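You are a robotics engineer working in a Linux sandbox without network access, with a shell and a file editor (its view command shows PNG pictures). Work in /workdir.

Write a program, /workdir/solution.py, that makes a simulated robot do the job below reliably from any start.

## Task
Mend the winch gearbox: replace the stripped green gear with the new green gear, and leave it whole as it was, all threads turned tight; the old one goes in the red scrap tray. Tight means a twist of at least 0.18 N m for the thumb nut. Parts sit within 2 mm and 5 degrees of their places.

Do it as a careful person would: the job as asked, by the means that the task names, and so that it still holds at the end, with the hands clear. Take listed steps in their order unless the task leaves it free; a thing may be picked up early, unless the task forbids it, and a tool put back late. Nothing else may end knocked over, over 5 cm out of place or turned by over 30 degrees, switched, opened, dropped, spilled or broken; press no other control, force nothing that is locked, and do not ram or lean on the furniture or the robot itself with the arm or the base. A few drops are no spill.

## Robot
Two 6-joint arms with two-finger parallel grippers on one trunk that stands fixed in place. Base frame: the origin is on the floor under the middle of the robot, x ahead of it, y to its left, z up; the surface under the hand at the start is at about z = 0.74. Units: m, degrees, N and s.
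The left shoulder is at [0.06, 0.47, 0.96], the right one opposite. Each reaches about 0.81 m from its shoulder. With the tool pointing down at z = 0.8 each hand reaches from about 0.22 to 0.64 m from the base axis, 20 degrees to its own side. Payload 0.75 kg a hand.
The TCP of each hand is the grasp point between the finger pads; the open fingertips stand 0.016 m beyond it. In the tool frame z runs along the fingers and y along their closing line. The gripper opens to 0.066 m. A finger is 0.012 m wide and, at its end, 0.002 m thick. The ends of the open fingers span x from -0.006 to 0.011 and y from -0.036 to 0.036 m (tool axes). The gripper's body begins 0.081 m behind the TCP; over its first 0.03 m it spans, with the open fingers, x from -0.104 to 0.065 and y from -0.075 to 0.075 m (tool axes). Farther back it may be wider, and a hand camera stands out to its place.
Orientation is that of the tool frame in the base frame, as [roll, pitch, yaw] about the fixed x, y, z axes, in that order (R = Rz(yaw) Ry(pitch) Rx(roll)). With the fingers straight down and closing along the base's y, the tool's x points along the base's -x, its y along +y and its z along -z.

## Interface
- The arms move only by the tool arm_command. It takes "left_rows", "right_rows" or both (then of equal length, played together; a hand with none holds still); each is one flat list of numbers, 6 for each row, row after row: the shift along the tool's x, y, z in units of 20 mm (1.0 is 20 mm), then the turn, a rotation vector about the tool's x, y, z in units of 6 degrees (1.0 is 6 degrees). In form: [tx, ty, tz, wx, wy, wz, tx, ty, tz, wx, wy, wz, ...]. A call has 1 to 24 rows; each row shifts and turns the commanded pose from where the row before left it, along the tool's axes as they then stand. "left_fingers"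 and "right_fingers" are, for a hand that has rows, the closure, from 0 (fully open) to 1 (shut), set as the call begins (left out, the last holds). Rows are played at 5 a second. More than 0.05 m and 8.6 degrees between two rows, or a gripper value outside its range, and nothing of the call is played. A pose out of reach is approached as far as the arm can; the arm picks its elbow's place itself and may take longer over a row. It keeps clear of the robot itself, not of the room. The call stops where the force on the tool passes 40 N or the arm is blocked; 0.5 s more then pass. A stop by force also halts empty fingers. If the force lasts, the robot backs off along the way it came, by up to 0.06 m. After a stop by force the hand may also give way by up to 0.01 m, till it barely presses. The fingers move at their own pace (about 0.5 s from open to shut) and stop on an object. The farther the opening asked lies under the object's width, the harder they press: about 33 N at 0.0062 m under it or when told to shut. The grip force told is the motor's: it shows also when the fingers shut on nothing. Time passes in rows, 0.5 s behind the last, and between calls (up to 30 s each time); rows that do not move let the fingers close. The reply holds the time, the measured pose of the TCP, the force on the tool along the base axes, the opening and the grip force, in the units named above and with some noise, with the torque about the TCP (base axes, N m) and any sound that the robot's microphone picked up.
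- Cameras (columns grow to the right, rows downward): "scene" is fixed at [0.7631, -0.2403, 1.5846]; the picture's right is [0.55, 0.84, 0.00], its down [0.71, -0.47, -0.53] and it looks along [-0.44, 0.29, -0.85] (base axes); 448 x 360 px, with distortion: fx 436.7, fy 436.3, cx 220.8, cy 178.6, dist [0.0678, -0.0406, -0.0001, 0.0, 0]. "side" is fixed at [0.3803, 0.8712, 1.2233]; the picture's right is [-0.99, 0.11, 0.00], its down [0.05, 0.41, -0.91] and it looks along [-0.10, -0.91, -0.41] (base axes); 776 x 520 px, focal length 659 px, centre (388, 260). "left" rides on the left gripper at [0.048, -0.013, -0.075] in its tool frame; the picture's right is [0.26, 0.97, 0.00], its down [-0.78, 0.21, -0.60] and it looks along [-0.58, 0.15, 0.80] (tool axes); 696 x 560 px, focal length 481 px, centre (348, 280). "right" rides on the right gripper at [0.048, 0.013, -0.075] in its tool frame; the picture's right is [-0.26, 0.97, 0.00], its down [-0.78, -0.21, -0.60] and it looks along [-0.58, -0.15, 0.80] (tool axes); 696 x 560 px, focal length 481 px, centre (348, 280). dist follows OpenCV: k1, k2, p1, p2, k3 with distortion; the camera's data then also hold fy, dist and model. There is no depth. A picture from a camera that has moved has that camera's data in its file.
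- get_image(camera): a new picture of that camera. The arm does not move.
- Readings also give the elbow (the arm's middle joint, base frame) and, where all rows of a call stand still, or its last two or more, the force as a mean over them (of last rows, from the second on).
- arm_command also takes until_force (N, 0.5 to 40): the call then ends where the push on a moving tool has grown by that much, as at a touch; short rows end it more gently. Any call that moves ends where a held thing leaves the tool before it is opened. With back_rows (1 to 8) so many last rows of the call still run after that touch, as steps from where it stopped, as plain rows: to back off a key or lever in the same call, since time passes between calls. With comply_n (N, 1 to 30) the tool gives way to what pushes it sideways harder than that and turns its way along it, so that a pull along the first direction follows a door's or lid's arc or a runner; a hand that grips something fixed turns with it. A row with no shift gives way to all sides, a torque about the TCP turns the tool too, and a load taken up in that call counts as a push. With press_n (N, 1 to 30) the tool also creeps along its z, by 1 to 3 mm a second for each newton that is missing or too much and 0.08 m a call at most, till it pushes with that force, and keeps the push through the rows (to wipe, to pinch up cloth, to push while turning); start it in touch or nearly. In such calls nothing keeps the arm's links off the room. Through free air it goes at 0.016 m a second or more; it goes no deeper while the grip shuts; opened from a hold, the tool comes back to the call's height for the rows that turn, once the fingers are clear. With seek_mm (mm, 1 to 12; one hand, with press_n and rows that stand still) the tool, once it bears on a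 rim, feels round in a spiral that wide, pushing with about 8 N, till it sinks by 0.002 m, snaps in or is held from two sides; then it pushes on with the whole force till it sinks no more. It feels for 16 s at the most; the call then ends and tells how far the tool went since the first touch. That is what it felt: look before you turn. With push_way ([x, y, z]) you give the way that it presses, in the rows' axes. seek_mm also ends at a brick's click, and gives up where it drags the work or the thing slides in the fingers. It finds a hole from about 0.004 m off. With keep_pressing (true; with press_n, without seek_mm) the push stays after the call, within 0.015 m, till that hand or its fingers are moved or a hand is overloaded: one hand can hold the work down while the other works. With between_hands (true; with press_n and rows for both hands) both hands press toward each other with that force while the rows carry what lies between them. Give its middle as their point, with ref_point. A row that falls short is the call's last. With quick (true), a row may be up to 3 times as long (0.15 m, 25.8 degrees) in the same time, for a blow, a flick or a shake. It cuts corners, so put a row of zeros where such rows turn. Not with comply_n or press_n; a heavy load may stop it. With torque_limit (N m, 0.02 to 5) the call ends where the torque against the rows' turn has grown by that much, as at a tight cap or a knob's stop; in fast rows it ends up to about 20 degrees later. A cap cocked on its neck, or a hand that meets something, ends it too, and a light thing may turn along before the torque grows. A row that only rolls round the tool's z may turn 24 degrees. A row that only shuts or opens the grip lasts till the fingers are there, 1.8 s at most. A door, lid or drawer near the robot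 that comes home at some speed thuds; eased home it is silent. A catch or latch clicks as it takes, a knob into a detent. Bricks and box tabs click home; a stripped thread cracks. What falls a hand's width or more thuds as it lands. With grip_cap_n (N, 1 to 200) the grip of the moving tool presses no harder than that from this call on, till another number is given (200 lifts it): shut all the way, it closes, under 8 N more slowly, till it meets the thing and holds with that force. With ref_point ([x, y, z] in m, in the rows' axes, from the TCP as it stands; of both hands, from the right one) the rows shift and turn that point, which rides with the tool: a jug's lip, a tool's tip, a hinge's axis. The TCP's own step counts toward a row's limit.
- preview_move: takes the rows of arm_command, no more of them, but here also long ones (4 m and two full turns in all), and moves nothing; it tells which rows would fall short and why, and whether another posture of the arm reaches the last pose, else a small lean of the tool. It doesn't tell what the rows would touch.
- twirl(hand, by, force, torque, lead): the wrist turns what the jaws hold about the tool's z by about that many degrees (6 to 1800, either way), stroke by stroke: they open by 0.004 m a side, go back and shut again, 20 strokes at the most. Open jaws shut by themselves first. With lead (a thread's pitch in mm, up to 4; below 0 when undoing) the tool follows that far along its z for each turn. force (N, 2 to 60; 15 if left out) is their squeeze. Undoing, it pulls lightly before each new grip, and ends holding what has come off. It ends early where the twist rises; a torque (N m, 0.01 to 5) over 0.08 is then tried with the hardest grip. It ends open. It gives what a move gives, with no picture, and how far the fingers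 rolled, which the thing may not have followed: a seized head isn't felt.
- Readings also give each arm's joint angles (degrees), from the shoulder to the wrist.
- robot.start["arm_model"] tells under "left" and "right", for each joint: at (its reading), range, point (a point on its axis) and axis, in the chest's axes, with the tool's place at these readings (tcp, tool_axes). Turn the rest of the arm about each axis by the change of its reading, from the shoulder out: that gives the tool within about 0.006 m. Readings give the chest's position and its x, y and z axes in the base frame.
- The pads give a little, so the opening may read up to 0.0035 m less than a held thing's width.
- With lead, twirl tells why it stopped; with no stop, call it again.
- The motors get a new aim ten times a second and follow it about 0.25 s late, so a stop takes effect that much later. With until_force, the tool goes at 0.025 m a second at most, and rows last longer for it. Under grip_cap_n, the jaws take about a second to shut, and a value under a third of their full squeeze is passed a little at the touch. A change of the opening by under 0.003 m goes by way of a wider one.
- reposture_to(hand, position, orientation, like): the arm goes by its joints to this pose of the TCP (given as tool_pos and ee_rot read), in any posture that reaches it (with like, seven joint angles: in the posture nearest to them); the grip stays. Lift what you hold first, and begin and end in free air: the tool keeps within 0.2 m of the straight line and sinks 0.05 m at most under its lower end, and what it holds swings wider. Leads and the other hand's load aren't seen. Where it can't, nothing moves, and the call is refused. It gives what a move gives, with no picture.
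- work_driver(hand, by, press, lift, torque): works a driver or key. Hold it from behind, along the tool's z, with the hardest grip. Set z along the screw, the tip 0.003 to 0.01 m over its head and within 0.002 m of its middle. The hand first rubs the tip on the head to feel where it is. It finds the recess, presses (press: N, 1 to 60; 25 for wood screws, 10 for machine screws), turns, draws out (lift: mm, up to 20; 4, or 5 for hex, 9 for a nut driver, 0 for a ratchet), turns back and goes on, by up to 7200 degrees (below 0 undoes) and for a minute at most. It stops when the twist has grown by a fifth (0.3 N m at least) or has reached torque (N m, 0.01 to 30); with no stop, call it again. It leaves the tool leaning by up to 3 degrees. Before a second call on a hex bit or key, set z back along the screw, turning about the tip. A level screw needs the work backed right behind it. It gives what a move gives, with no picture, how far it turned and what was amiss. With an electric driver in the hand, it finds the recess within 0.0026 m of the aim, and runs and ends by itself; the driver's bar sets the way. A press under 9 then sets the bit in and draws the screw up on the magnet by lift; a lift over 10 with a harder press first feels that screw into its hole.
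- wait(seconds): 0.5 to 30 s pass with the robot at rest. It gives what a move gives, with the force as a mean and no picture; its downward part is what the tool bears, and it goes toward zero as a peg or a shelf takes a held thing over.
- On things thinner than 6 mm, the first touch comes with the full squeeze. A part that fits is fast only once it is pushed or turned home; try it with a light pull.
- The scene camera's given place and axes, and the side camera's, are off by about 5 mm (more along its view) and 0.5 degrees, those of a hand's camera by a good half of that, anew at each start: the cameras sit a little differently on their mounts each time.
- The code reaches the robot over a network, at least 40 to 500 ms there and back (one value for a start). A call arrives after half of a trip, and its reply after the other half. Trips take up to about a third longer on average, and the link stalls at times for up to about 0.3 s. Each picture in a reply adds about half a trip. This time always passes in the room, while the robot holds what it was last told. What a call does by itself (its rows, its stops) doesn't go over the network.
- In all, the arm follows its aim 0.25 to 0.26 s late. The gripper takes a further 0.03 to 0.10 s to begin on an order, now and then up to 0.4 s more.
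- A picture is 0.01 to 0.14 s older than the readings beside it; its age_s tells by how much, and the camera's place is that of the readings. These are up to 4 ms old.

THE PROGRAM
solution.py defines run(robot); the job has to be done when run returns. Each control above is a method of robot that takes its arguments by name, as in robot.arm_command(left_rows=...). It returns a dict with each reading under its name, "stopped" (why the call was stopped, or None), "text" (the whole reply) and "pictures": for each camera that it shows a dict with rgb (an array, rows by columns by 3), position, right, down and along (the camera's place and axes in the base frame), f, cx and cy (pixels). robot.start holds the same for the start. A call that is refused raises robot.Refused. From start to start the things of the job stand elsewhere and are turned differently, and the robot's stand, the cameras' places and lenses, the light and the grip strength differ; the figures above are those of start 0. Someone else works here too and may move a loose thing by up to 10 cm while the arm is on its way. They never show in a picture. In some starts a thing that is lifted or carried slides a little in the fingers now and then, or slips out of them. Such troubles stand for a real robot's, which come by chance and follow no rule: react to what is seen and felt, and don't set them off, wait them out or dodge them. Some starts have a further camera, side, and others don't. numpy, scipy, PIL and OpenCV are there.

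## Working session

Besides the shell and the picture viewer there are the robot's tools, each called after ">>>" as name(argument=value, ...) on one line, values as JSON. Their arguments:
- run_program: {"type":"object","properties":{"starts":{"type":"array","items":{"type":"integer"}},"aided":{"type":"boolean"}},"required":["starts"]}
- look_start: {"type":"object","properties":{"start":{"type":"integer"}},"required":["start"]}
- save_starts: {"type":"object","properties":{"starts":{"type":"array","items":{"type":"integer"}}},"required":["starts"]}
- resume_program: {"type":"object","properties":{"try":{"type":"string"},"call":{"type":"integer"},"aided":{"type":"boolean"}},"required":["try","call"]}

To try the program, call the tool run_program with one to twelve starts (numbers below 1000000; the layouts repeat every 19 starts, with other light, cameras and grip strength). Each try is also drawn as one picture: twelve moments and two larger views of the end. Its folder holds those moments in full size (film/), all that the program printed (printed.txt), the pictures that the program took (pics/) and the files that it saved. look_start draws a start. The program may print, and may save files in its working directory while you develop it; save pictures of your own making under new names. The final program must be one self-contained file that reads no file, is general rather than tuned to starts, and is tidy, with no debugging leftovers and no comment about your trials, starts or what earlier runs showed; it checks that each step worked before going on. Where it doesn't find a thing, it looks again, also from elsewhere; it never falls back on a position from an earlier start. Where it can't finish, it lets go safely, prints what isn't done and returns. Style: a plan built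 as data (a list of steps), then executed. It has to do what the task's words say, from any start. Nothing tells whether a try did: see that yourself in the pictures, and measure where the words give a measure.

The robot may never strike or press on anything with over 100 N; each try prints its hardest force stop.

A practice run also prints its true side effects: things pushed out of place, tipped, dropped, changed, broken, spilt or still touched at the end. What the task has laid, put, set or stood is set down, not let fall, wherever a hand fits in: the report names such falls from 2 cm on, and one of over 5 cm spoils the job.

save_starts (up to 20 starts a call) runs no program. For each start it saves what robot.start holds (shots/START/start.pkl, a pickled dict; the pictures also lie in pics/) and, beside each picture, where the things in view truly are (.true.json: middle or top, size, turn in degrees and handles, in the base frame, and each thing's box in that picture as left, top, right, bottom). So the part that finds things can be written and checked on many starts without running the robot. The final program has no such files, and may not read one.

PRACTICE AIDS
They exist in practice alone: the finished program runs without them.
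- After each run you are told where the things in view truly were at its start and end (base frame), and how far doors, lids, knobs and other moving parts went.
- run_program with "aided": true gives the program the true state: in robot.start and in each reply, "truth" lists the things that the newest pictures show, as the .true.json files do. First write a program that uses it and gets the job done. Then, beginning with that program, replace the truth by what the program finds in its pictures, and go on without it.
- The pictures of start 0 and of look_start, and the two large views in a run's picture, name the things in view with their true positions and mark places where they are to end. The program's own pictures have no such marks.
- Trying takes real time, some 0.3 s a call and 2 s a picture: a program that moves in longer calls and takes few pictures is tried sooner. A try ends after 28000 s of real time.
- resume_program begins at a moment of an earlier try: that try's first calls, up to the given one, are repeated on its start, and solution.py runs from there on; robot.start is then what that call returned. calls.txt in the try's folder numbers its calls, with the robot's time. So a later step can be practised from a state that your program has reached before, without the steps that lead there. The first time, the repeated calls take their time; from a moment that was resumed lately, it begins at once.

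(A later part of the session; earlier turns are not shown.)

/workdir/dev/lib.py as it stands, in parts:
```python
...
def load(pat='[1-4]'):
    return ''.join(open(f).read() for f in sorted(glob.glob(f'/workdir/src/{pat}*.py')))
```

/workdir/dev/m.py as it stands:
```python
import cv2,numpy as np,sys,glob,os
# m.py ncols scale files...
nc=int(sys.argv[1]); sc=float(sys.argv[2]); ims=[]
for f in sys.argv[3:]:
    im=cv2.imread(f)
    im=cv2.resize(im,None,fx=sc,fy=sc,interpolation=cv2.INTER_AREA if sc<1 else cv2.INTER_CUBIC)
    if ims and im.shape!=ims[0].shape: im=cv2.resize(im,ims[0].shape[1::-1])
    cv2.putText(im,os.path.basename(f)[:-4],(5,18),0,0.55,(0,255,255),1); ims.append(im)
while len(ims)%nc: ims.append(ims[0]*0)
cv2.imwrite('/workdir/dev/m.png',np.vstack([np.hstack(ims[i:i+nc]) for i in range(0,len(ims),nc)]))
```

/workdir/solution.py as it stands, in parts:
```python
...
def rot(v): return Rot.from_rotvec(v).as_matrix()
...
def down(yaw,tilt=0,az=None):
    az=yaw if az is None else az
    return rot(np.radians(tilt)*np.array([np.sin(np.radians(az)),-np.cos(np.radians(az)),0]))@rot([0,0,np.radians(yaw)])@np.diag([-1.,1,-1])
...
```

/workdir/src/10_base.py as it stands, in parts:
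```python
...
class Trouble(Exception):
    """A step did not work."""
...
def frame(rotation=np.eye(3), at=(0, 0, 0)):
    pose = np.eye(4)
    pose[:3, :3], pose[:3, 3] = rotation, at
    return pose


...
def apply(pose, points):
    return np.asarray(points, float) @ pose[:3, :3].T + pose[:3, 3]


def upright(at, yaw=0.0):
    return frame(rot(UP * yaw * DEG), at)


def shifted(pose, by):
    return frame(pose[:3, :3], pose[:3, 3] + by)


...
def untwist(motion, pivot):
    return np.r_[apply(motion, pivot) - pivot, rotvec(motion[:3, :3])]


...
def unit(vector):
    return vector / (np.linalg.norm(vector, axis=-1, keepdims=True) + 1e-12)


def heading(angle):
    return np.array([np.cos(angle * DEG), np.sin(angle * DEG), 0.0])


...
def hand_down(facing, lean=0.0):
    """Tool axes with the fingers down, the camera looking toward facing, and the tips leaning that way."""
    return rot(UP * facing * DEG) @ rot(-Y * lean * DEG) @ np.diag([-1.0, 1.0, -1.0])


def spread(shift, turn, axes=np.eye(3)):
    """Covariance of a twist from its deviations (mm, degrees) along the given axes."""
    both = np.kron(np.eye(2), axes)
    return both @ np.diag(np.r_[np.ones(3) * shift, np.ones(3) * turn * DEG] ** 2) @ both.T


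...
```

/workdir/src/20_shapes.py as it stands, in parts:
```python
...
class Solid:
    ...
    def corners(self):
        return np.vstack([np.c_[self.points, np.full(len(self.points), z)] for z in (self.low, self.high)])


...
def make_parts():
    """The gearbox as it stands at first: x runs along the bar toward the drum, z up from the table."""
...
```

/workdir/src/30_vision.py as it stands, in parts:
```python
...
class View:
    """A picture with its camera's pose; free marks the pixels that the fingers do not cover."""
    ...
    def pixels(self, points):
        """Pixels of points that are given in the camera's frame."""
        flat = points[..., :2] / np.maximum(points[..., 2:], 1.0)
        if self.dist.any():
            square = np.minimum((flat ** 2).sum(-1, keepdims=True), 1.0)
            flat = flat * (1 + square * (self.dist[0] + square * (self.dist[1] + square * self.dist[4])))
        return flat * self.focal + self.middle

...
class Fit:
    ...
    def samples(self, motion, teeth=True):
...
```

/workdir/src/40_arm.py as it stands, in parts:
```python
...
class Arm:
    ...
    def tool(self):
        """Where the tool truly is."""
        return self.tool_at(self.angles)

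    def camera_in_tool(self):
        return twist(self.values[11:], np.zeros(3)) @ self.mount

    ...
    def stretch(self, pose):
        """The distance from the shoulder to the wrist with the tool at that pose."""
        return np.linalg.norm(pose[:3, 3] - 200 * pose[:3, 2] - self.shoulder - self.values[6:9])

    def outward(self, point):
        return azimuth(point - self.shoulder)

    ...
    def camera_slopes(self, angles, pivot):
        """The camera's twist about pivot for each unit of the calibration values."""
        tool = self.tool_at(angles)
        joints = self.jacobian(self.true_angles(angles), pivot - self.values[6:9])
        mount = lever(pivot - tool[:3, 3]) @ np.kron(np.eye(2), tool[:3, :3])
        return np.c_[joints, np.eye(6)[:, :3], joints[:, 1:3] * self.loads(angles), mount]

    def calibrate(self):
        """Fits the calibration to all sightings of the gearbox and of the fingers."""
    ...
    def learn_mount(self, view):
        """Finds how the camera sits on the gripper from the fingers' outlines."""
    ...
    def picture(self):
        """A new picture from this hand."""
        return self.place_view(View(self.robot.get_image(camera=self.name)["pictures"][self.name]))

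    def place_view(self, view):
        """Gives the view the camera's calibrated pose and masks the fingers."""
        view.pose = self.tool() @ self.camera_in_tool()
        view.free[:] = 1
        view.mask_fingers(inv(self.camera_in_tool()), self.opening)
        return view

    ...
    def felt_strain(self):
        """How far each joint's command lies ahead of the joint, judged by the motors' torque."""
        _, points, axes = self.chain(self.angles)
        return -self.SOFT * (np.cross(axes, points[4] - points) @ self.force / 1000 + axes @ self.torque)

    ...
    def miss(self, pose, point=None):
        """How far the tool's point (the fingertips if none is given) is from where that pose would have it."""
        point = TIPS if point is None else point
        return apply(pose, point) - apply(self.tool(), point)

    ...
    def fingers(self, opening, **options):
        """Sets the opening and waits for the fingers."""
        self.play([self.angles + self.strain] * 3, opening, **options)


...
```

View /workdir/dev/m.png

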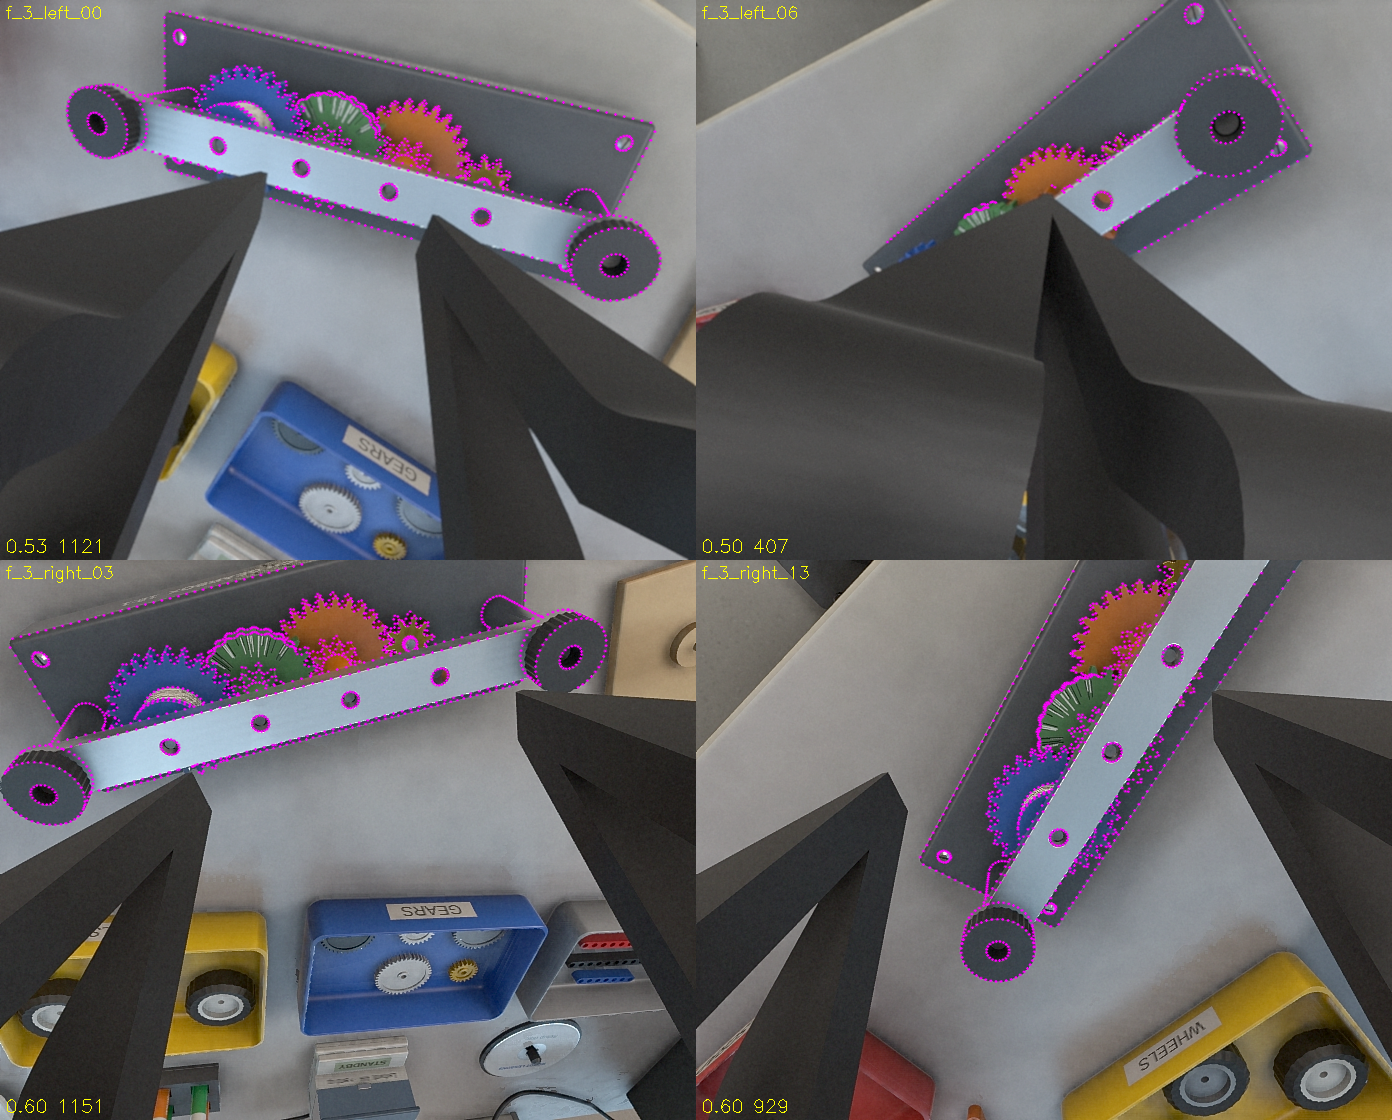

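```bash
cd /workdir; cat > src/50_bench.py <<'E'

# ---------------------------------------------------------------- the bench: what is where

class Bench:
    """Knows where the arms and the parts are, and looks to keep that up to date."""
    CARRY = TABLE + 112.0     # height of the lowest point of the hand and its load on the way

    def __init__(self, robot):
        self.robot = robot
        self.arms = [Arm(robot, name) for name in ("left", "right")]
        self.parts = make_parts()
        self.box = None

    def seat(self, part):
        return self.box @ frame(at=part.seat)

    def pose_of(self, part):
        if part.hand:
            return part.hand.tool() @ part.in_hand
        return self.seat(part) if part.mounted else part.pose

    def in_camera(self, view, parts):
        return [(part, inv(view.pose) @ self.pose_of(part)) for part in parts if self.pose_of(part) is not None]

    def sight(self, arm, view, without=()):
        """Calibrates the arm on the gearbox in its picture; tells whether the gearbox was seen well."""
        fixed = [part for part in self.parts.values() if part.mounted and not part.hand and part not in without]
        others = [part for part in self.parts.values() if part.hand is arm or part in without]
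        along = np.clip(apply(inv(self.box), arm.tool()[:3, 3])[0], -100, 100)
        pivot, axes = apply(self.box, (along, 0, 80)), np.kron(np.eye(2), view.pose[:3, :3])
        slopes = arm.camera_slopes(arm.angles, pivot)
        doubt = axes.T @ (slopes @ arm.covariance @ slopes.T + 4 * arm.SCATTER) @ axes
        fit = Fit(view, self.in_camera(view, fixed), self.in_camera(view, others), apply(inv(view.pose), pivot), doubt)
        fit.run()
        note("sight", view, fit, untwist(view.pose @ inv(fit.motion) @ inv(view.pose), pivot))
        if fit.score < 0.36 or fit.count < 120:
            return False
        camera, seen = view.pose @ inv(fit.motion), axes @ fit.information @ axes.T / 4
        weight = np.linalg.inv(np.linalg.inv(seen + 1e-6 * np.eye(6)) + arm.SCATTER)
        arm.sightings.append((arm.angles, camera, pivot, weight))
        arm.calibrate()
        left_over = untwist(camera @ inv(arm.tool() @ arm.camera_in_tool()), pivot)
        arm.nudge = (arm.SCATTER @ weight @ left_over)[:3]
        arm.place_view(view)
        return True

    def measure(self, view, part, guess, shift, turn, teeth=True):
        """Fits one part near a guess of its pose; gives the pose and the fit."""
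        pose = inv(view.pose) @ guess
        others = self.in_camera(view, [other for other in self.parts.values() if other is not part])
        pivot = apply(pose, UP * part.height / 2)
        fit = Fit(view, [(part, pose)], others, pivot, spread(shift, turn, pose[:3, :3])).run(teeth=teeth)
        found = view.pose @ fit.motion @ pose
        note("measure " + part.name, view, fit, untwist(found @ inv(guess), apply(guess, UP * part.height / 2)))
        return found, fit

    # ---- getting about

    def park(self, arm):
        spot = arm.shoulder + (220, -arm.side * 110, 60)
        if np.linalg.norm(arm.tool()[:3, 3] - spot) > 30:
            self.travel(arm, frame(hand_down(0), spot), alone=False)

    def lowest(self, arm, pose):
        points = [apply(pose, TIPS)]
        if arm.holding:
            points += [apply(pose @ arm.holding.in_hand, solid.corners()) for solid in arm.holding.solids]
        return np.vstack(points)[:, 2].min()

    def travel(self, arm, pose, alone=True):
        """Takes the hand to a pose: up, across and down."""
        if alone:
            for other in self.arms:
                if other is not arm:
                    self.park(other)
        now = arm.tool()
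        way = []
        if np.linalg.norm((pose - now)[:2, 3]) > 12:
            way = [shifted(end, UP * (self.CARRY - self.lowest(arm, end))) for end in (now, pose)
                   if self.lowest(arm, end) < self.CARRY - 3]
        arm.go(*way, pose, rest=1)

    def within_reach(self, arm, at, facing, lean=0.0):
        """A pose with the fingers down at that point, leaning outward no more than it must."""
        axis = np.cross(heading(arm.outward(at)), UP)
        for extra in range(0, 46, 2):
            pose = frame(rot(axis * extra * DEG) @ hand_down(facing, lean), at)
            if arm.stretch(pose) < arm.REACH - 8:
                return pose
        raise Trouble(f"{np.round(at)} is out of the {arm.name} hand's reach")

    def lookout(self, arm, point, distance, turn=0.0, lean=0.0):
        """A pose from which the camera sees that point just beyond the fingertips."""
        facing = arm.outward(point) + turn
        way = hand_down(facing, lean) @ unit(np.array([-0.42, 0, 0.91]))
        at = point - distance * way - hand_down(facing, lean) @ arm.mount[:3, 3]
        return self.within_reach(arm, at, facing, lean)

    def get_to_know(self, arm):
        """Calibrates an arm by looking at the gearbox from several sides."""
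        for along, distance, turn, lean in ((0, 230, 0, 0), (-60, 190, 45, 12), (60, 190, -45, 12), (0, 170, 0, 0)):
            self.travel(arm, self.lookout(arm, apply(self.box, (along, 0, 70)), distance, turn, lean))
            view = arm.picture()
            arm.learn_mount(view)
            self.sight(arm, arm.place_view(view))
E
cat > dev/debug.py <<'E'

import pickle as _pickle
_log = open("log.txt", "w")
_count = [0]
_events = []
np.set_printoptions(precision=2, suppress=True, linewidth=200)


def say(*words):
    print(*words, file=_log, flush=True)


def note(what, view=None, fit=None, six=None):
    _count[0] += 1
    name = "n%03d_%s" % (_count[0], what.replace(" ", "_"))
    if fit is not None:
        say(name, "score %.2f n %d" % (fit.score, fit.count), six[:3], six[3:] / DEG)
        im = (255 * (view.rgb[..., ::-1] / 255.) ** 0.75).astype(np.uint8)
        for p in view.pixels(fit.samples(fit.motion)[:, :3]):
            cv2.circle(im, tuple(np.round(p * 8).astype(int)), 5, (255, 0, 255), -1, cv2.LINE_AA, 3)
        cv2.imwrite(name + ".jpg", im)


class _Spy:
    def __init__(self, robot):
        self._robot, self.start, self.Refused, self._n = robot, robot.start, robot.Refused, 0
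        _events.append(("start", {}, dict(robot.start)))

    def __getattr__(self, name):
        def call(**arguments):
            reply = getattr(self._robot, name)(**arguments)
            self._n += 1
            self.last = reply
            keep = {k: v for k, v in reply.items() if k != "pictures"}
            _events.append((name, arguments, keep))
            if reply.get("stopped") or name not in ("arm_command", "get_image"):
                extra = [l for l in reply.get("text", "").split("\n") if not l.startswith(("left_", "right_", "chest"))]
                say("  call", self._n, name, {k: v for k, v in arguments.items() if not k.endswith("rows")}, "->", reply.get("stopped"), extra)
            return reply
        return call


def _save():
    _pickle.dump(_events, open("events.pkl", "wb"))


def _truth(robot):
    return [(t["name"], np.round(1000 * np.array(t["centre"])), t.get("yaw"), t.get("tilt")) for t in robot.last.get("truth", [])]
E
cat > dev/x1.py <<'E'

def run(robot):
    robot = _Spy(robot)
    try:
        go(robot)
    except Exception:
        import traceback; say(traceback.format_exc())
    _save()

def state(arm, tag):
    t = arm.tool()
    say(tag, "call", arm.robot._n, "tips", apply(t, TIPS), "z-axis", t[:2, 2] / DEG, "open %.1f sq %.1f" % (arm.opening, arm.squeeze), "F", arm.force, "T", arm.torque, "roll %.1f" % (arm.angles[5] / DEG), "strain", arm.strain / DEG, arm.felt_strain() / DEG)

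def go(robot):
    b = Bench(robot)
    c = {t["name"]: t for t in robot.start["truth"]}["gearbox case"]
    b.box = upright((1000 * c["centre"][0], 1000 * c["centre"][1], TABLE), c["yaw"])
    for a in b.arms:
        a.learn_mount(View(robot.start["pictures"][a.name]))
    nut = b.parts["drum-end nut"]
    arm = b.arms[1]
    b.get_to_know(arm)
    top = apply(b.seat(nut), UP * nut.height)
    grasp = frame(hand_down(arm.outward(top)), top + UP * (16 - nut.bite))
    for k in range(8):
        b.travel(arm, shifted(grasp, UP * 30)); state(arm, "hover")
        arm.fingers(44)
        v = arm.picture(); b.sight(arm, v, [nut])
        pose, fit = b.measure(v, nut, b.seat(nut), (0.3, 0.3, 3), 0.5)
        say("nut", apply(inv(b.box), pose[:3, 3]), [t for t in _truth(robot) if "nut" in t[0] or "case" in t[0]])
        nut.seat[2] = pose[2, 3] - TABLE
        top = apply(b.seat(nut), UP * nut.height)
        grasp = frame(hand_down(arm.outward(top)), top + UP * (16 - nut.bite))
        arm.go(grasp, pace=12)
        for i in range(4):
            say("miss", arm.miss(grasp), arm.strain / DEG)
            if np.linalg.norm(arm.miss(grasp)) < 0.3: break
            arm.go(grasp, pace=6)
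        state(arm, "at nut")
        arm.picture()
        arm.call("twirl", hand=arm.name, by=-360, force=20, lead=-1.5)
        state(arm, "twirled")
        arm.picture()
        if arm.squeeze > 3: break
    arm.go(shifted(arm.tool(), UP * 25), pace=10)
    state(arm, "lifted")
    v = arm.picture()
    say(_truth(robot))
E
cat > dev/build.sh <<'E'
#!/bin/bash
# build.sh experiment.py
cd /workdir; cat src/[1-9]*.py dev/debug.py "$@" > solution.py; python3 -m py_compile solution.py && rm -rf __pycache__
E
chmod +x dev/build.sh; dev/build.sh dev/x1.py
```

```text
(no output)
```

>>> run_program(starts=[0,3], aided=true)

```text
start 0: the program ran to its end; ended at 24 s after 12 calls; force stops 0; side effects: none; picture: runs/005_start0/film.png
truly, at the start (base frame, m): gearbox case middle [0.437, 0.046, 0.786], turned -113.0 degrees; orange gear middle [0.444, 0.063, 0.795], turned -113.0 degrees; green gear middle [0.413, 0.346, 0.764], turned -134.0 degrees; blue drum gear middle [0.416, -0.004, 0.804], turned -113.0 degrees; bridge bar middle [0.437, 0.046, 0.822], turned -113.0 degrees; thumb nut middle [0.475, 0.138, 0.832], turned -113.0 degrees; thumb nut middle [0.398, -0.046, 0.832], turned -113.0 degrees; stripped green gear middle [0.432, 0.028, 0.8], turned -113.0 degrees; winch scrap top [0.438, -0.162, 0.744], turned -102.0 degrees; red scrap tray middle [0.438, -0.162, 0.755], turned -102.0 degrees; peg board middle [0.446, 0.295, 0.752], turned -75.0 degrees; model wheel middle [0.644, -0.05, 0.755], turned -58.0 degrees; nine-hole beam middle [0.61, -0.21, 0.745], turned -28.0 degrees; wheels tray middle [0.67, -0.05, 0.76], turned -90.0 degrees; thirty-six-tooth gear middle [0.63, 0.111, 0.747], turned -78.0 degrees; twenty-four-tooth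 gear middle [0.63, 0.17, 0.747], turned -50.0 degrees
truly, at the end (base frame, m): gearbox case middle [0.437, 0.046, 0.786], turned -113.0 degrees; orange gear middle [0.444, 0.063, 0.795], turned -113.0 degrees; green gear middle [0.413, 0.346, 0.764], turned -134.0 degrees; blue drum gear middle [0.416, -0.004, 0.804], turned -113.0 degrees; bridge bar middle [0.437, 0.046, 0.822], turned -113.0 degrees; thumb nut middle [0.475, 0.138, 0.832], turned -113.0 degrees; thumb nut middle [0.398, -0.046, 0.832], turned -113.0 degrees; stripped green gear middle [0.432, 0.028, 0.8], turned -113.0 degrees; winch scrap top [0.438, -0.162, 0.744], turned -102.0 degrees; red scrap tray middle [0.438, -0.162, 0.755], turned -102.0 degrees; model wheel middle [0.644, -0.05, 0.755], turned -58.0 degrees; nine-hole beam middle [0.61, -0.21, 0.745], turned -28.0 degrees; wheels tray middle [0.67, -0.05, 0.76], turned -90.0 degrees; thirty-six-tooth gear middle [0.63, 0.111, 0.747], turned -78.0 degrees; model wheel middle [0.696, 0.01, 0.755], turned -52.0 degrees; model wheel middle [0.696, -0.11, 0.755], turned -62.0 degrees

start 3: the program ran to its end; ended at 23 s after 12 calls; force stops 0; side effects: none; picture: runs/005_start3/film.png
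truly, at the start (base frame, m): gearbox case middle [0.413, 0.001, 0.786], turned -71.0 degrees; orange gear middle [0.407, 0.018, 0.795], turned -71.0 degrees; green gear middle [0.494, 0.272, 0.77], turned 3.0 degrees; blue drum gear middle [0.43, -0.051, 0.804], turned -71.0 degrees; bridge bar middle [0.413, 0.001, 0.822], turned -71.0 degrees; thumb nut middle [0.38, 0.096, 0.832], turned -71.0 degrees; thumb nut middle [0.445, -0.094, 0.832], turned -71.0 degrees; stripped green gear middle [0.421, -0.016, 0.8], turned -71.0 degrees; winch scrap top [0.482, -0.299, 0.744], turned -89.0 degrees; peg board middle [0.426, 0.247, 0.752], turned -69.0 degrees; red scrap tray middle [0.482, -0.299, 0.755], turned -89.0 degrees; nine-hole beam middle [0.61, -0.26, 0.745], turned -28.0 degrees; twenty-four-tooth gear middle [0.63, 0.12, 0.747], turned -50.0 degrees; forty-tooth gear middle [0.63, 0.179, 0.747], turned -126.0 degrees; model wheel middle [0.644, -0.1, 0.755], turned -58.0 degrees; thirty-six-tooth gear middle [0.63, 0.061, 0.747], turned -78.0 degrees
truly, at the end (base frame, m): gearbox case middle [0.413, 0.001, 0.786], turned -71.0 degrees; orange gear middle [0.407, 0.018, 0.795], turned -71.0 degrees; green gear middle [0.494, 0.272, 0.77], turned 3.0 degrees; blue drum gear middle [0.43, -0.051, 0.804], turned -71.0 degrees; bridge bar middle [0.413, 0.001, 0.822], turned -71.0 degrees; thumb nut middle [0.38, 0.096, 0.832], turned -71.0 degrees; thumb nut middle [0.445, -0.094, 0.832], turned -71.0 degrees; stripped green gear middle [0.421, -0.016, 0.8], turned -71.0 degrees; winch scrap top [0.482, -0.299, 0.744], turned -89.0 degrees; model wheel middle [0.644, -0.1, 0.755], turned -58.0 degrees; red scrap tray middle [0.482, -0.299, 0.755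], turned -89.0 degrees; wheels tray middle [0.67, -0.1, 0.76], turned -90.0 degrees; nine-hole beam middle [0.61, -0.26, 0.745], turned -28.0 degrees; thirty-six-tooth gear middle [0.63, 0.061, 0.747], turned -78.0 degrees; model wheel middle [0.696, -0.04, 0.755], turned -52.0 degrees; model wheel middle [0.696, -0.16, 0.755], turned -62.0 degrees
```

```bash
cd /workdir; cat runs/005_start0/log.txt
```

```text
n001_sight score 0.51 n 763 [-2.17 -1.58 -0.11] [0.45 1.21 2.03]
n002_sight score 0.54 n 370 [ 0.29 -0.86 -0.1 ] [ 0.04  0.15 -0.17]
n003_sight score 0.50 n 646 [0.79 0.05 0.04] [-0.12 -0.22 -0.11]
n004_sight score 0.48 n 642 [0.15 0.24 0.41] [-0.19 -0.12  0.03]
hover call 10 tips [395.13 -50.24 856.87] z-axis [-0.16 -0.14] open 66.0 sq 0.2 F [10.  13.3 -2.6] T [-0.07 -0.07  0.05] roll 2.7 strain [-0.09 -0.39 -0.36  0.05  0.14 -0.04] [-0.07 -1.18  0.14  0.16 -0.01  0.22]
n005_sight score 0.48 n 447 [-0.75  0.54  0.7 ] [-0.23 -0.33 -0.05]
n006_measure_drum-end_nut score 0.36 n 91 [-0.18  0.21  0.94] [-0.1  -0.05 -0.  ]
Traceback (most recent call last):
  File "solution.py", line 982, in run
    go(robot)
    ~~^^^^^^^
  File "solution.py", line 1007, in go
    say("nut", apply(inv(b.box), pose[:3, 3]), [t for t in _truth(robot) if "nut" in t[0] or "case" in t[0]])
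                                                           ~~~~~~^^^^^^^
  File "solution.py", line 977, in _truth
    return [(t["name"], np.round(1000 * np.array(t["centre"])), t.get("yaw"), t.get("tilt")) for t in robot.last.get("truth", [])]
                                                 ~^^^^^^^^^^
KeyError: 'centre'
```

```bash
cd /workdir; sed -i 's/for t in robot.last.get("truth", \[\])\]/for t in robot.last.get("truth", []) if "centre" in t]/' dev/debug.py; dev/build.sh dev/x1.py; python3 dev/m.py 3 0.75 runs/005_start0/n00*.jpg
```

```text
(no output)
```

View /workdir/dev/m.png

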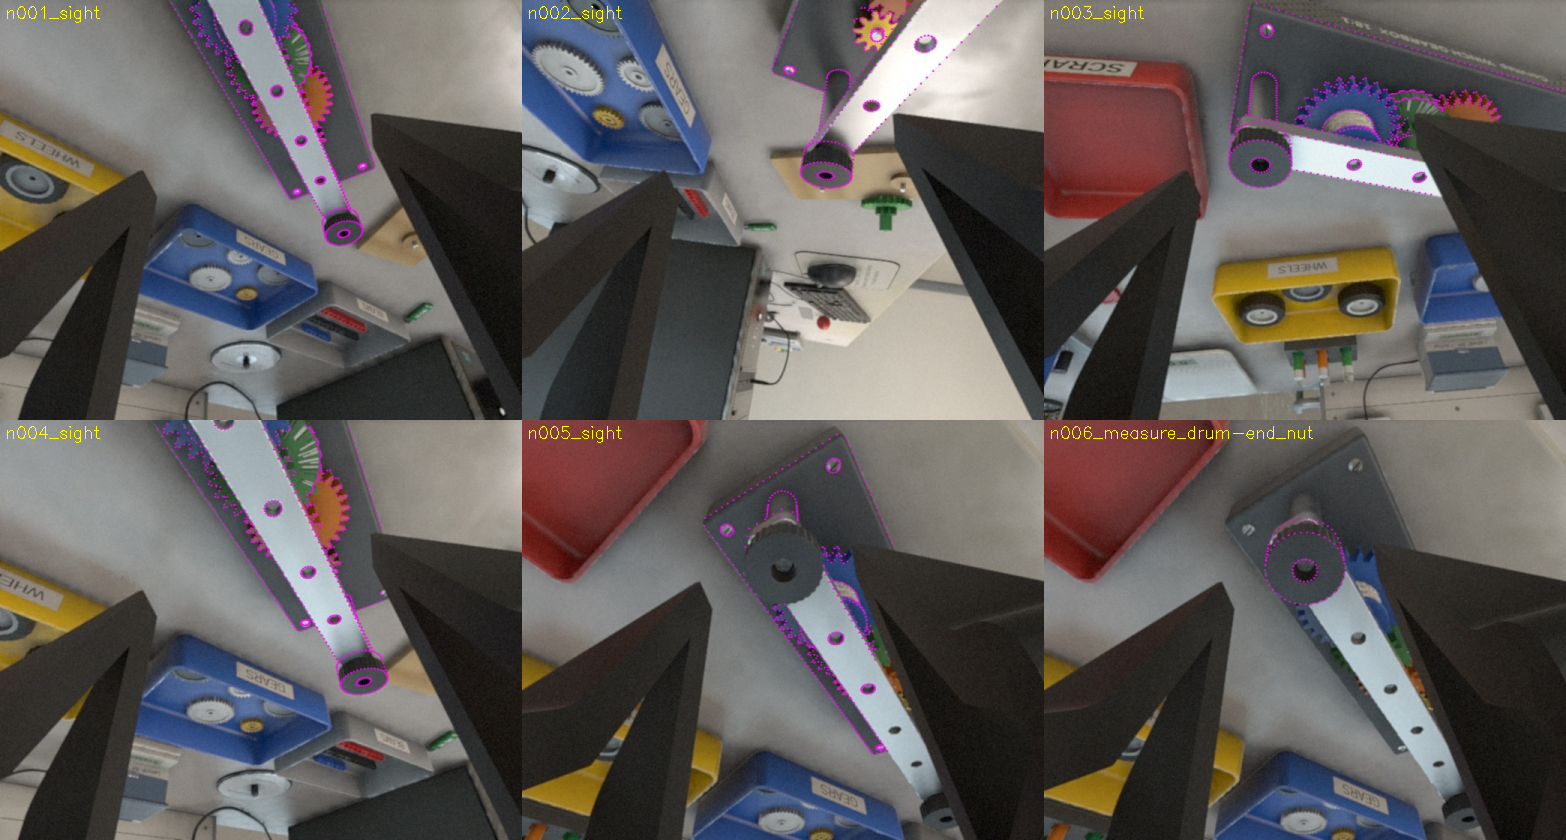

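```bash
cd /workdir; sed -i 's/unit(np.array(\[-0.42, 0, 0.91\]))/unit(np.array([-0.54, 0.14 * arm.side, 0.83]))/' src/50_bench.py; dev/build.sh dev/x1.py
```

```text
(no output)
```

>>> run_program(starts=[0,3], aided=true)

```text
start 0: the program ran to its end; ended at 68 s after 20 calls; force stops 0; side effects: winch bridge is still touched; winch nut b is still touched; picture: runs/006_start0/film.png
truly, at the start (base frame, m): gearbox case middle [0.437, 0.046, 0.786], turned -113.0 degrees; orange gear middle [0.444, 0.063, 0.795], turned -113.0 degrees; green gear middle [0.413, 0.346, 0.764], turned -134.0 degrees; blue drum gear middle [0.416, -0.004, 0.804], turned -113.0 degrees; bridge bar middle [0.437, 0.046, 0.822], turned -113.0 degrees; thumb nut middle [0.475, 0.138, 0.832], turned -113.0 degrees; thumb nut middle [0.398, -0.046, 0.832], turned -113.0 degrees; stripped green gear middle [0.432, 0.028, 0.8], turned -113.0 degrees; winch scrap top [0.438, -0.162, 0.744], turned -102.0 degrees; red scrap tray middle [0.438, -0.162, 0.755], turned -102.0 degrees; peg board middle [0.446, 0.295, 0.752], turned -75.0 degrees; model wheel middle [0.644, -0.05, 0.755], turned -58.0 degrees; nine-hole beam middle [0.61, -0.21, 0.745], turned -28.0 degrees; wheels tray middle [0.67, -0.05, 0.76], turned -90.0 degrees; thirty-six-tooth gear middle [0.63, 0.111, 0.747], turned -78.0 degrees; twenty-four-tooth gear middle [0.63, 0.17, 0.747], turned -50.0 degrees
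truly, at the end (base frame, m): gearbox case middle [0.434, 0.046, 0.786], turned -114.0 degrees; orange gear middle [0.441, 0.062, 0.795], turned -114.0 degrees; green gear middle [0.413, 0.346, 0.764], turned -134.0 degrees; blue drum gear middle [0.412, -0.004, 0.804], turned -114.0 degrees; bridge bar middle [0.434, 0.046, 0.822], turned -114.0 degrees; thumb nut middle [0.475, 0.137, 0.832], turned -114.0 degrees; thumb nut middle [0.394, -0.046, 0.833], turned 40.0 degrees; stripped green gear middle [0.429, 0.028, 0.8], turned -114.0 degrees; winch scrap top [0.438, -0.162, 0.744], turned -102.0 degrees; red scrap tray middle [0.438, -0.162, 0.755], turned -102.0 degrees; model wheel middle [0.644, -0.05, 0.755], turned -58.0 degrees; nine-hole beam middle [0.61, -0.21, 0.745], turned -28.0 degrees; wheels tray middle [0.67, -0.05, 0.76], turned -90.0 degrees; thirty-six-tooth gear middle [0.63, 0.111, 0.747], turned -78.0 degrees; model wheel middle [0.696, 0.01, 0.755], turned -52.0 degrees; model wheel middle [0.696, -0.11, 0.755], turned -62.0 degrees

start 3: the program ran to its end; ended at 68 s after 20 calls; force stops 0; side effects: winch bridge is still touched; winch nut b is still touched; picture: runs/006_start3/film.png
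truly, at the start (base frame, m): gearbox case middle [0.413, 0.001, 0.786], turned -71.0 degrees; orange gear middle [0.407, 0.018, 0.795], turned -71.0 degrees; green gear middle [0.494, 0.272, 0.77], turned 3.0 degrees; blue drum gear middle [0.43, -0.051, 0.804], turned -71.0 degrees; bridge bar middle [0.413, 0.001, 0.822], turned -71.0 degrees; thumb nut middle [0.38, 0.096, 0.832], turned -71.0 degrees; thumb nut middle [0.445, -0.094, 0.832], turned -71.0 degrees; stripped green gear middle [0.421, -0.016, 0.8], turned -71.0 degrees; winch scrap top [0.482, -0.299, 0.744], turned -89.0 degrees; peg board middle [0.426, 0.247, 0.752], turned -69.0 degrees; red scrap tray middle [0.482, -0.299, 0.755], turned -89.0 degrees; nine-hole beam middle [0.61, -0.26, 0.745], turned -28.0 degrees; twenty-four-tooth gear middle [0.63, 0.12, 0.747], turned -50.0 degrees; forty-tooth gear middle [0.63, 0.179, 0.747], turned -126.0 degrees; model wheel middle [0.644, -0.1, 0.755], turned -58.0 degrees; thirty-six-tooth gear middle [0.63, 0.061, 0.747], turned -78.0 degrees
truly, at the end (base frame, m): gearbox case middle [0.413, 0.001, 0.786], turned -71.0 degrees; orange gear middle [0.407, 0.018, 0.795], turned -71.0 degrees; green gear middle [0.494, 0.272, 0.77], turned 3.0 degrees; blue drum gear middle [0.43, -0.051, 0.804], turned -71.0 degrees; bridge bar middle [0.413, 0.001, 0.822], turned -71.0 degrees; thumb nut middle [0.38, 0.095, 0.832], turned -71.0 degrees; thumb nut middle [0.445, -0.094, 0.833], turned 80.0 degrees; stripped green gear middle [0.421, -0.016, 0.8], turned -71.0 degrees; winch scrap top [0.482, -0.299, 0.744], turned -89.0 degrees; model wheel middle [0.644, -0.1, 0.755], turned -58.0 degrees; red scrap tray middle [0.482, -0.299, 0.755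], turned -89.0 degrees; wheels tray middle [0.67, -0.1, 0.76], turned -90.0 degrees; nine-hole beam middle [0.61, -0.26, 0.745], turned -28.0 degrees; thirty-six-tooth gear middle [0.63, 0.061, 0.747], turned -78.0 degrees; model wheel middle [0.696, -0.04, 0.755], turned -52.0 degrees; model wheel middle [0.696, -0.16, 0.755], turned -62.0 degrees
```

```bash
cd /workdir; cat runs/006_start0/log.txt | cut -c1-330
```

```text
n001_sight score 0.46 n 1114 [-2.21 -0.07 -0.04] [0.36 1.43 2.03]
n002_sight score 0.53 n 604 [ 0.69 -1.01 -0.28] [ 0.2   0.19 -0.03]
n003_sight score 0.44 n 830 [ 0.47 -0.54 -0.21] [-0.09 -0.19 -0.21]
n004_sight score 0.52 n 910 [ 0.28  0.15 -0.48] [ 0.01 -0.03  0.07]
hover call 10 tips [396.12 -49.08 856.85] z-axis [-0.38  0.01] open 66.0 sq 0.2 F [11.5 15.1 -1.9] T [-0.23  0.05  0.02] roll 2.5 strain [ 0.02 -0.78 -0.13 -0.09  0.08 -0.01] [-0.05 -1.21  0.2   0.16 -0.21  0.11]
n005_sight score 0.48 n 446 [-0.46  0.3   0.52] [-0.18 -0.33 -0.  ]
n006_measure_drum-end_nut score 0.34 n 91 [-0.08  0.13  0.92] [-0.06 -0.01 -0.  ]
nut [99.92 -0.12 86.92] [('gearbox case', array([437.,  46., 786.]), -113.0, 0), ('thumb nut', array([475., 138., 832.]), -113.0, 0), ('thumb nut', array([398., -46., 832.]), -113.0, 0)]
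miss [ 0.68 -0.1   0.48] [ 0.11  0.75  0.36 -0.09 -0.14 -0.1 ]
miss [-0.78  0.54  0.43] [-0.07 -0.82  0.34 -0.03 -0.07 -0.13]
miss [-1.37 -0.01 -2.48] [ 0.15 -0.82  0.2   0.09 -0.14  0.13]
miss [-1.91 -0.9  -1.73] [ 0.15 -0.82  0.36  0.09 -0.14  0.13]
at nut call 17 tips [395.67 -48.1  827.58] z-axis [ 0.01 -0.1 ] open 44.1 sq 0.0 F [11.3 13.9 -2.3] T [-0.22  0.11  0.03] roll 2.8 strain [ 0.07 -0.82 -0.11  0.09  0.14 -0.09] [ 0.07 -1.07  0.28  0.08 -0.24  0.16]
  call 19 twirl {'hand': 'right', 'by': -360, 'force': 20, 'lead': -1.5} -> the arm has no room for the strokes ['clock: 67.5', 'fingers rolled: -153.0', 'strokes: 5', 'stopped: the arm has no room for the strokes']
twirled call 19 tips [395.19 -42.96 823.8 ] z-axis [ 0.73 -0.12] open 27.0 sq 18.9 F [2.4 1.2 1.7] T [ 0.   0.4 -0.1] roll -174.6 strain [ 0.27  0.17  0.19 -0.5  -0.24 -0.44] [ 0.27  0.17  0.19 -0.5  -0.24 -0.44]
Traceback (most recent call last):
  File "solution.py", line 982, in run
    go(robot)
    ~~^^^^^^^
  File "solution.py", line 1022, in go
    arm.go(shifted(arm.tool(), UP * 25), pace=10)
    ~~~~~~^^^^^^^^^^^^^^^^^^^^^^^^^^^^^^^^^^^^^^^
  File "solution.py", line 803, in go
    if not self.follow(self.path_to(poses, pace), rest, **options):
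                       ~~~~~~~~~~~~^^^^^^^^^^^^^
  File "solution.py", line 782, in path_to
    raise Trouble(f"the {self.name} hand cannot reach {np.round(pose[:3, 3])}")
<run_path>.Trouble: the right hand cannot reach [394. -44. 865.]
```

```bash
cd /workdir; cat runs/006_start3/log.txt | cut -c1-330 | sed -n 5,16p; cat runs/006_start0/calls.txt | tail -12 | cut -c1-250; python3 - <<'E'
import pickle,numpy as np
np.set_printoptions(precision=2,suppress=True,linewidth=200)
ev=pickle.load(open('/workdir/runs/006_start0/events.pkl','rb'))
print(ev[0][2]['arm_model']['right']['range'])
for i,(n,a,r) in enumerate(ev):
    if i>=10 and n!='get_image':
        rows=np.array(a.get('right_rows',[])).reshape(-1,6)
        print(i,n,len(rows),rows.sum(0)*(20,20,20,6,6,6),r['clock'],1000*np.array(r['right_tool_pos']),r['right_joint angles'])
print(ev[19][2]['text'])
E
```

```text
hover call 10 tips [444.96 -96.06 857.24] z-axis [-0.34  0.13] open 66.1 sq 0.0 F [ 5.9  5.9 -2.9] T [ 0.14 -0.12 -0.02] roll -1.5 strain [ 0.13 -0.82  0.36 -0.09 -0.11  0.13] [ 0.01 -0.84 -0.06 -0.03  0.18 -0.14]
n005_sight score 0.55 n 380 [-0.64  0.03  0.93] [0.04 0.05 0.04]
n006_measure_drum-end_nut score 0.42 n 90 [-0.18  0.3   0.68] [-0.07 -0.07 -0.  ]
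nut [99.67 -0.06 86.68] [('gearbox case', array([413.,   1., 786.]), -71.0, 0), ('thumb nut', array([380.,  96., 832.]), -71.0, 0), ('thumb nut', array([445., -94., 832.]), -71.0, 0)]
miss [-1.32  0.97 -1.13] [ 0.15  0.66  0.36 -0.09 -0.14  0.13]
miss [ 0.18 -0.03  2.5 ] [ 0.15 -0.82  0.12 -0.09  0.14  0.13]
miss [ 0.4  -1.06 -0.38] [ 0.02 -0.82 -0.04 -0.05 -0.1  -0.  ]
miss [ 0.33 -0.67  0.72] [-0.15 -0.82  0.3   0.09  0.04 -0.13]
at nut call 17 tips [444.24 -94.36 829.76] z-axis [0.04 0.12] open 44.1 sq 0.0 F [ 4.2  5.  -5. ] T [-0.05 -0.08  0.  ] roll -1.4 strain [-0.15 -0.82 -0.32  0.03  0.14 -0.05] [-0.1  -1.17 -0.36  0.13  0.02 -0.01]
  call 19 twirl {'hand': 'right', 'by': -360, 'force': 20, 'lead': -1.5} -> the arm has no room for the strokes ['clock: 67.6', 'fingers rolled: -153.0', 'strokes: 5', 'stopped: the arm has no room for the strokes']
twirled call 19 tips [445.13 -93.31 825.85] z-axis [1.12 0.21] open 26.7 sq 17.4 F [-3.1 -5.4 -0.3] T [ 0.18 -0.14 -0.01] roll -175.2 strain [ 0.3   0.2  -0.17 -0.04  0.23 -0.12] [ 0.3   0.2  -0.17 -0.04  0.23 -0.12]
Traceback (most recent call last):
9 20.7 s get_image
10 22.8 s arm_command
11 24.1 s arm_command
12 24.3 s get_image
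13 26.1 s arm_command
14 27.2 s arm_command
15 28.3 s arm_command
16 29.2 s arm_command
17 30.2 s arm_command
18 30.4 s get_image
19 67.5 s twirl
20 67.7 s get_image
[[-175.0, 175.0], [-104.0, 70.0], [0.0, 0.0], [2.0, 178.0], [-175.0, 175.0], [-105.0, 126.0], [-175.0, 175.0]]
10 arm_command 5 [ 49.86 -38.47 -14.09   0.44   5.11   2.25] 22.8 [397.2 -45.2 872.6] [52.0, 43.0, 0.0, 59.7, -1.2, 76.8, 2.5]
11 arm_command 2 [0. 0. 0. 0. 0. 0.] 24.1 [396.7 -45.5 872.2] [52.0, 42.9, 0.0, 60.1, -1.1, 76.6, 2.5]
13 arm_command 4 [ 3.33  2.04 44.7   0.42  1.61 -0.27] 26.1 [397.3 -43.7 844.9] [52.1, 44.9, 0.0, 61.7, -1.5, 72.9, 2.8]
14 arm_command 2 [ -3.5   -3.26 -15.32  -0.02  -1.69   0.07] 27.2 [398.6 -44.5 845. ] [52.0, 44.9, 0.0, 61.7, -1.6, 72.7, 2.6]
15 arm_command 2 [-2.6   3.44 -3.99 -0.2  -0.47 -0.26] 28.3 [399.2 -44.  847.9] [52.0, 44.9, 0.0, 61.1, -1.6, 73.3, 2.3]
16 arm_command 1 [ 1.75  1.07  3.24 -0.07  0.16  0.24] 29.2 [399.7 -43.1 847.2] [52.0, 44.9, 0.0, 61.3, -1.6, 72.8, 2.3]
17 arm_command 1 [ 1.88  0.89  1.71 -0.06  0.35  0.25] 30.2 [396.9 -44.4 843.1] [52.2, 44.9, 0.0, 62.2, -1.6, 72.4, 2.8]
19 twirl 0 [0. 0. 0. 0. 0. 0.] 67.5 [393.6 -42.3 839.4] [52.8, 44.7, 0.0, 63.3, -2.2, 70.9, -174.6]
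clock: 67.5
left_tool_pos: [0.2766, 0.36, 1.0215]
left_ee_rot: [-179.2, 0.5, -179.8]
left_force: [-0.3, -0.1, -0.4]
left_ft_torque: [0.07, 0.1, 0.0]
left_width: 0.066
left_finger_force: 0.0
left_joint angles: [26.4, -22.0, 0.0, 119.5, 0.5, 81.7, 26.5]
left_elbow: [0.0089, 0.495, 1.2599]
right_tool_pos: [0.3936, -0.0423, 0.8394]
right_ee_rot: [178.0, -1.2, 48.1]
right_force: [2.4, 1.2, 1.7]
right_ft_torque: [0.0, 0.4, -0.1]
right_width: 0.027
right_finger_force: 18.9
right_joint angles: [52.8, 44.7, 0.0, 63.3, -2.2, 70.9, -174.6]
right_elbow: [0.2132, -0.2682, 1.1318]
chest position: [0.0001, 0.0001, 0.96]
chest axes: [[1.0, 0.0, 0.0], [0.0, 1.0, 0.0], [0.0, 0.0, 1.0]]
fingers rolled: -153.0
strokes: 5
stopped: the arm has no room for the strokes
```

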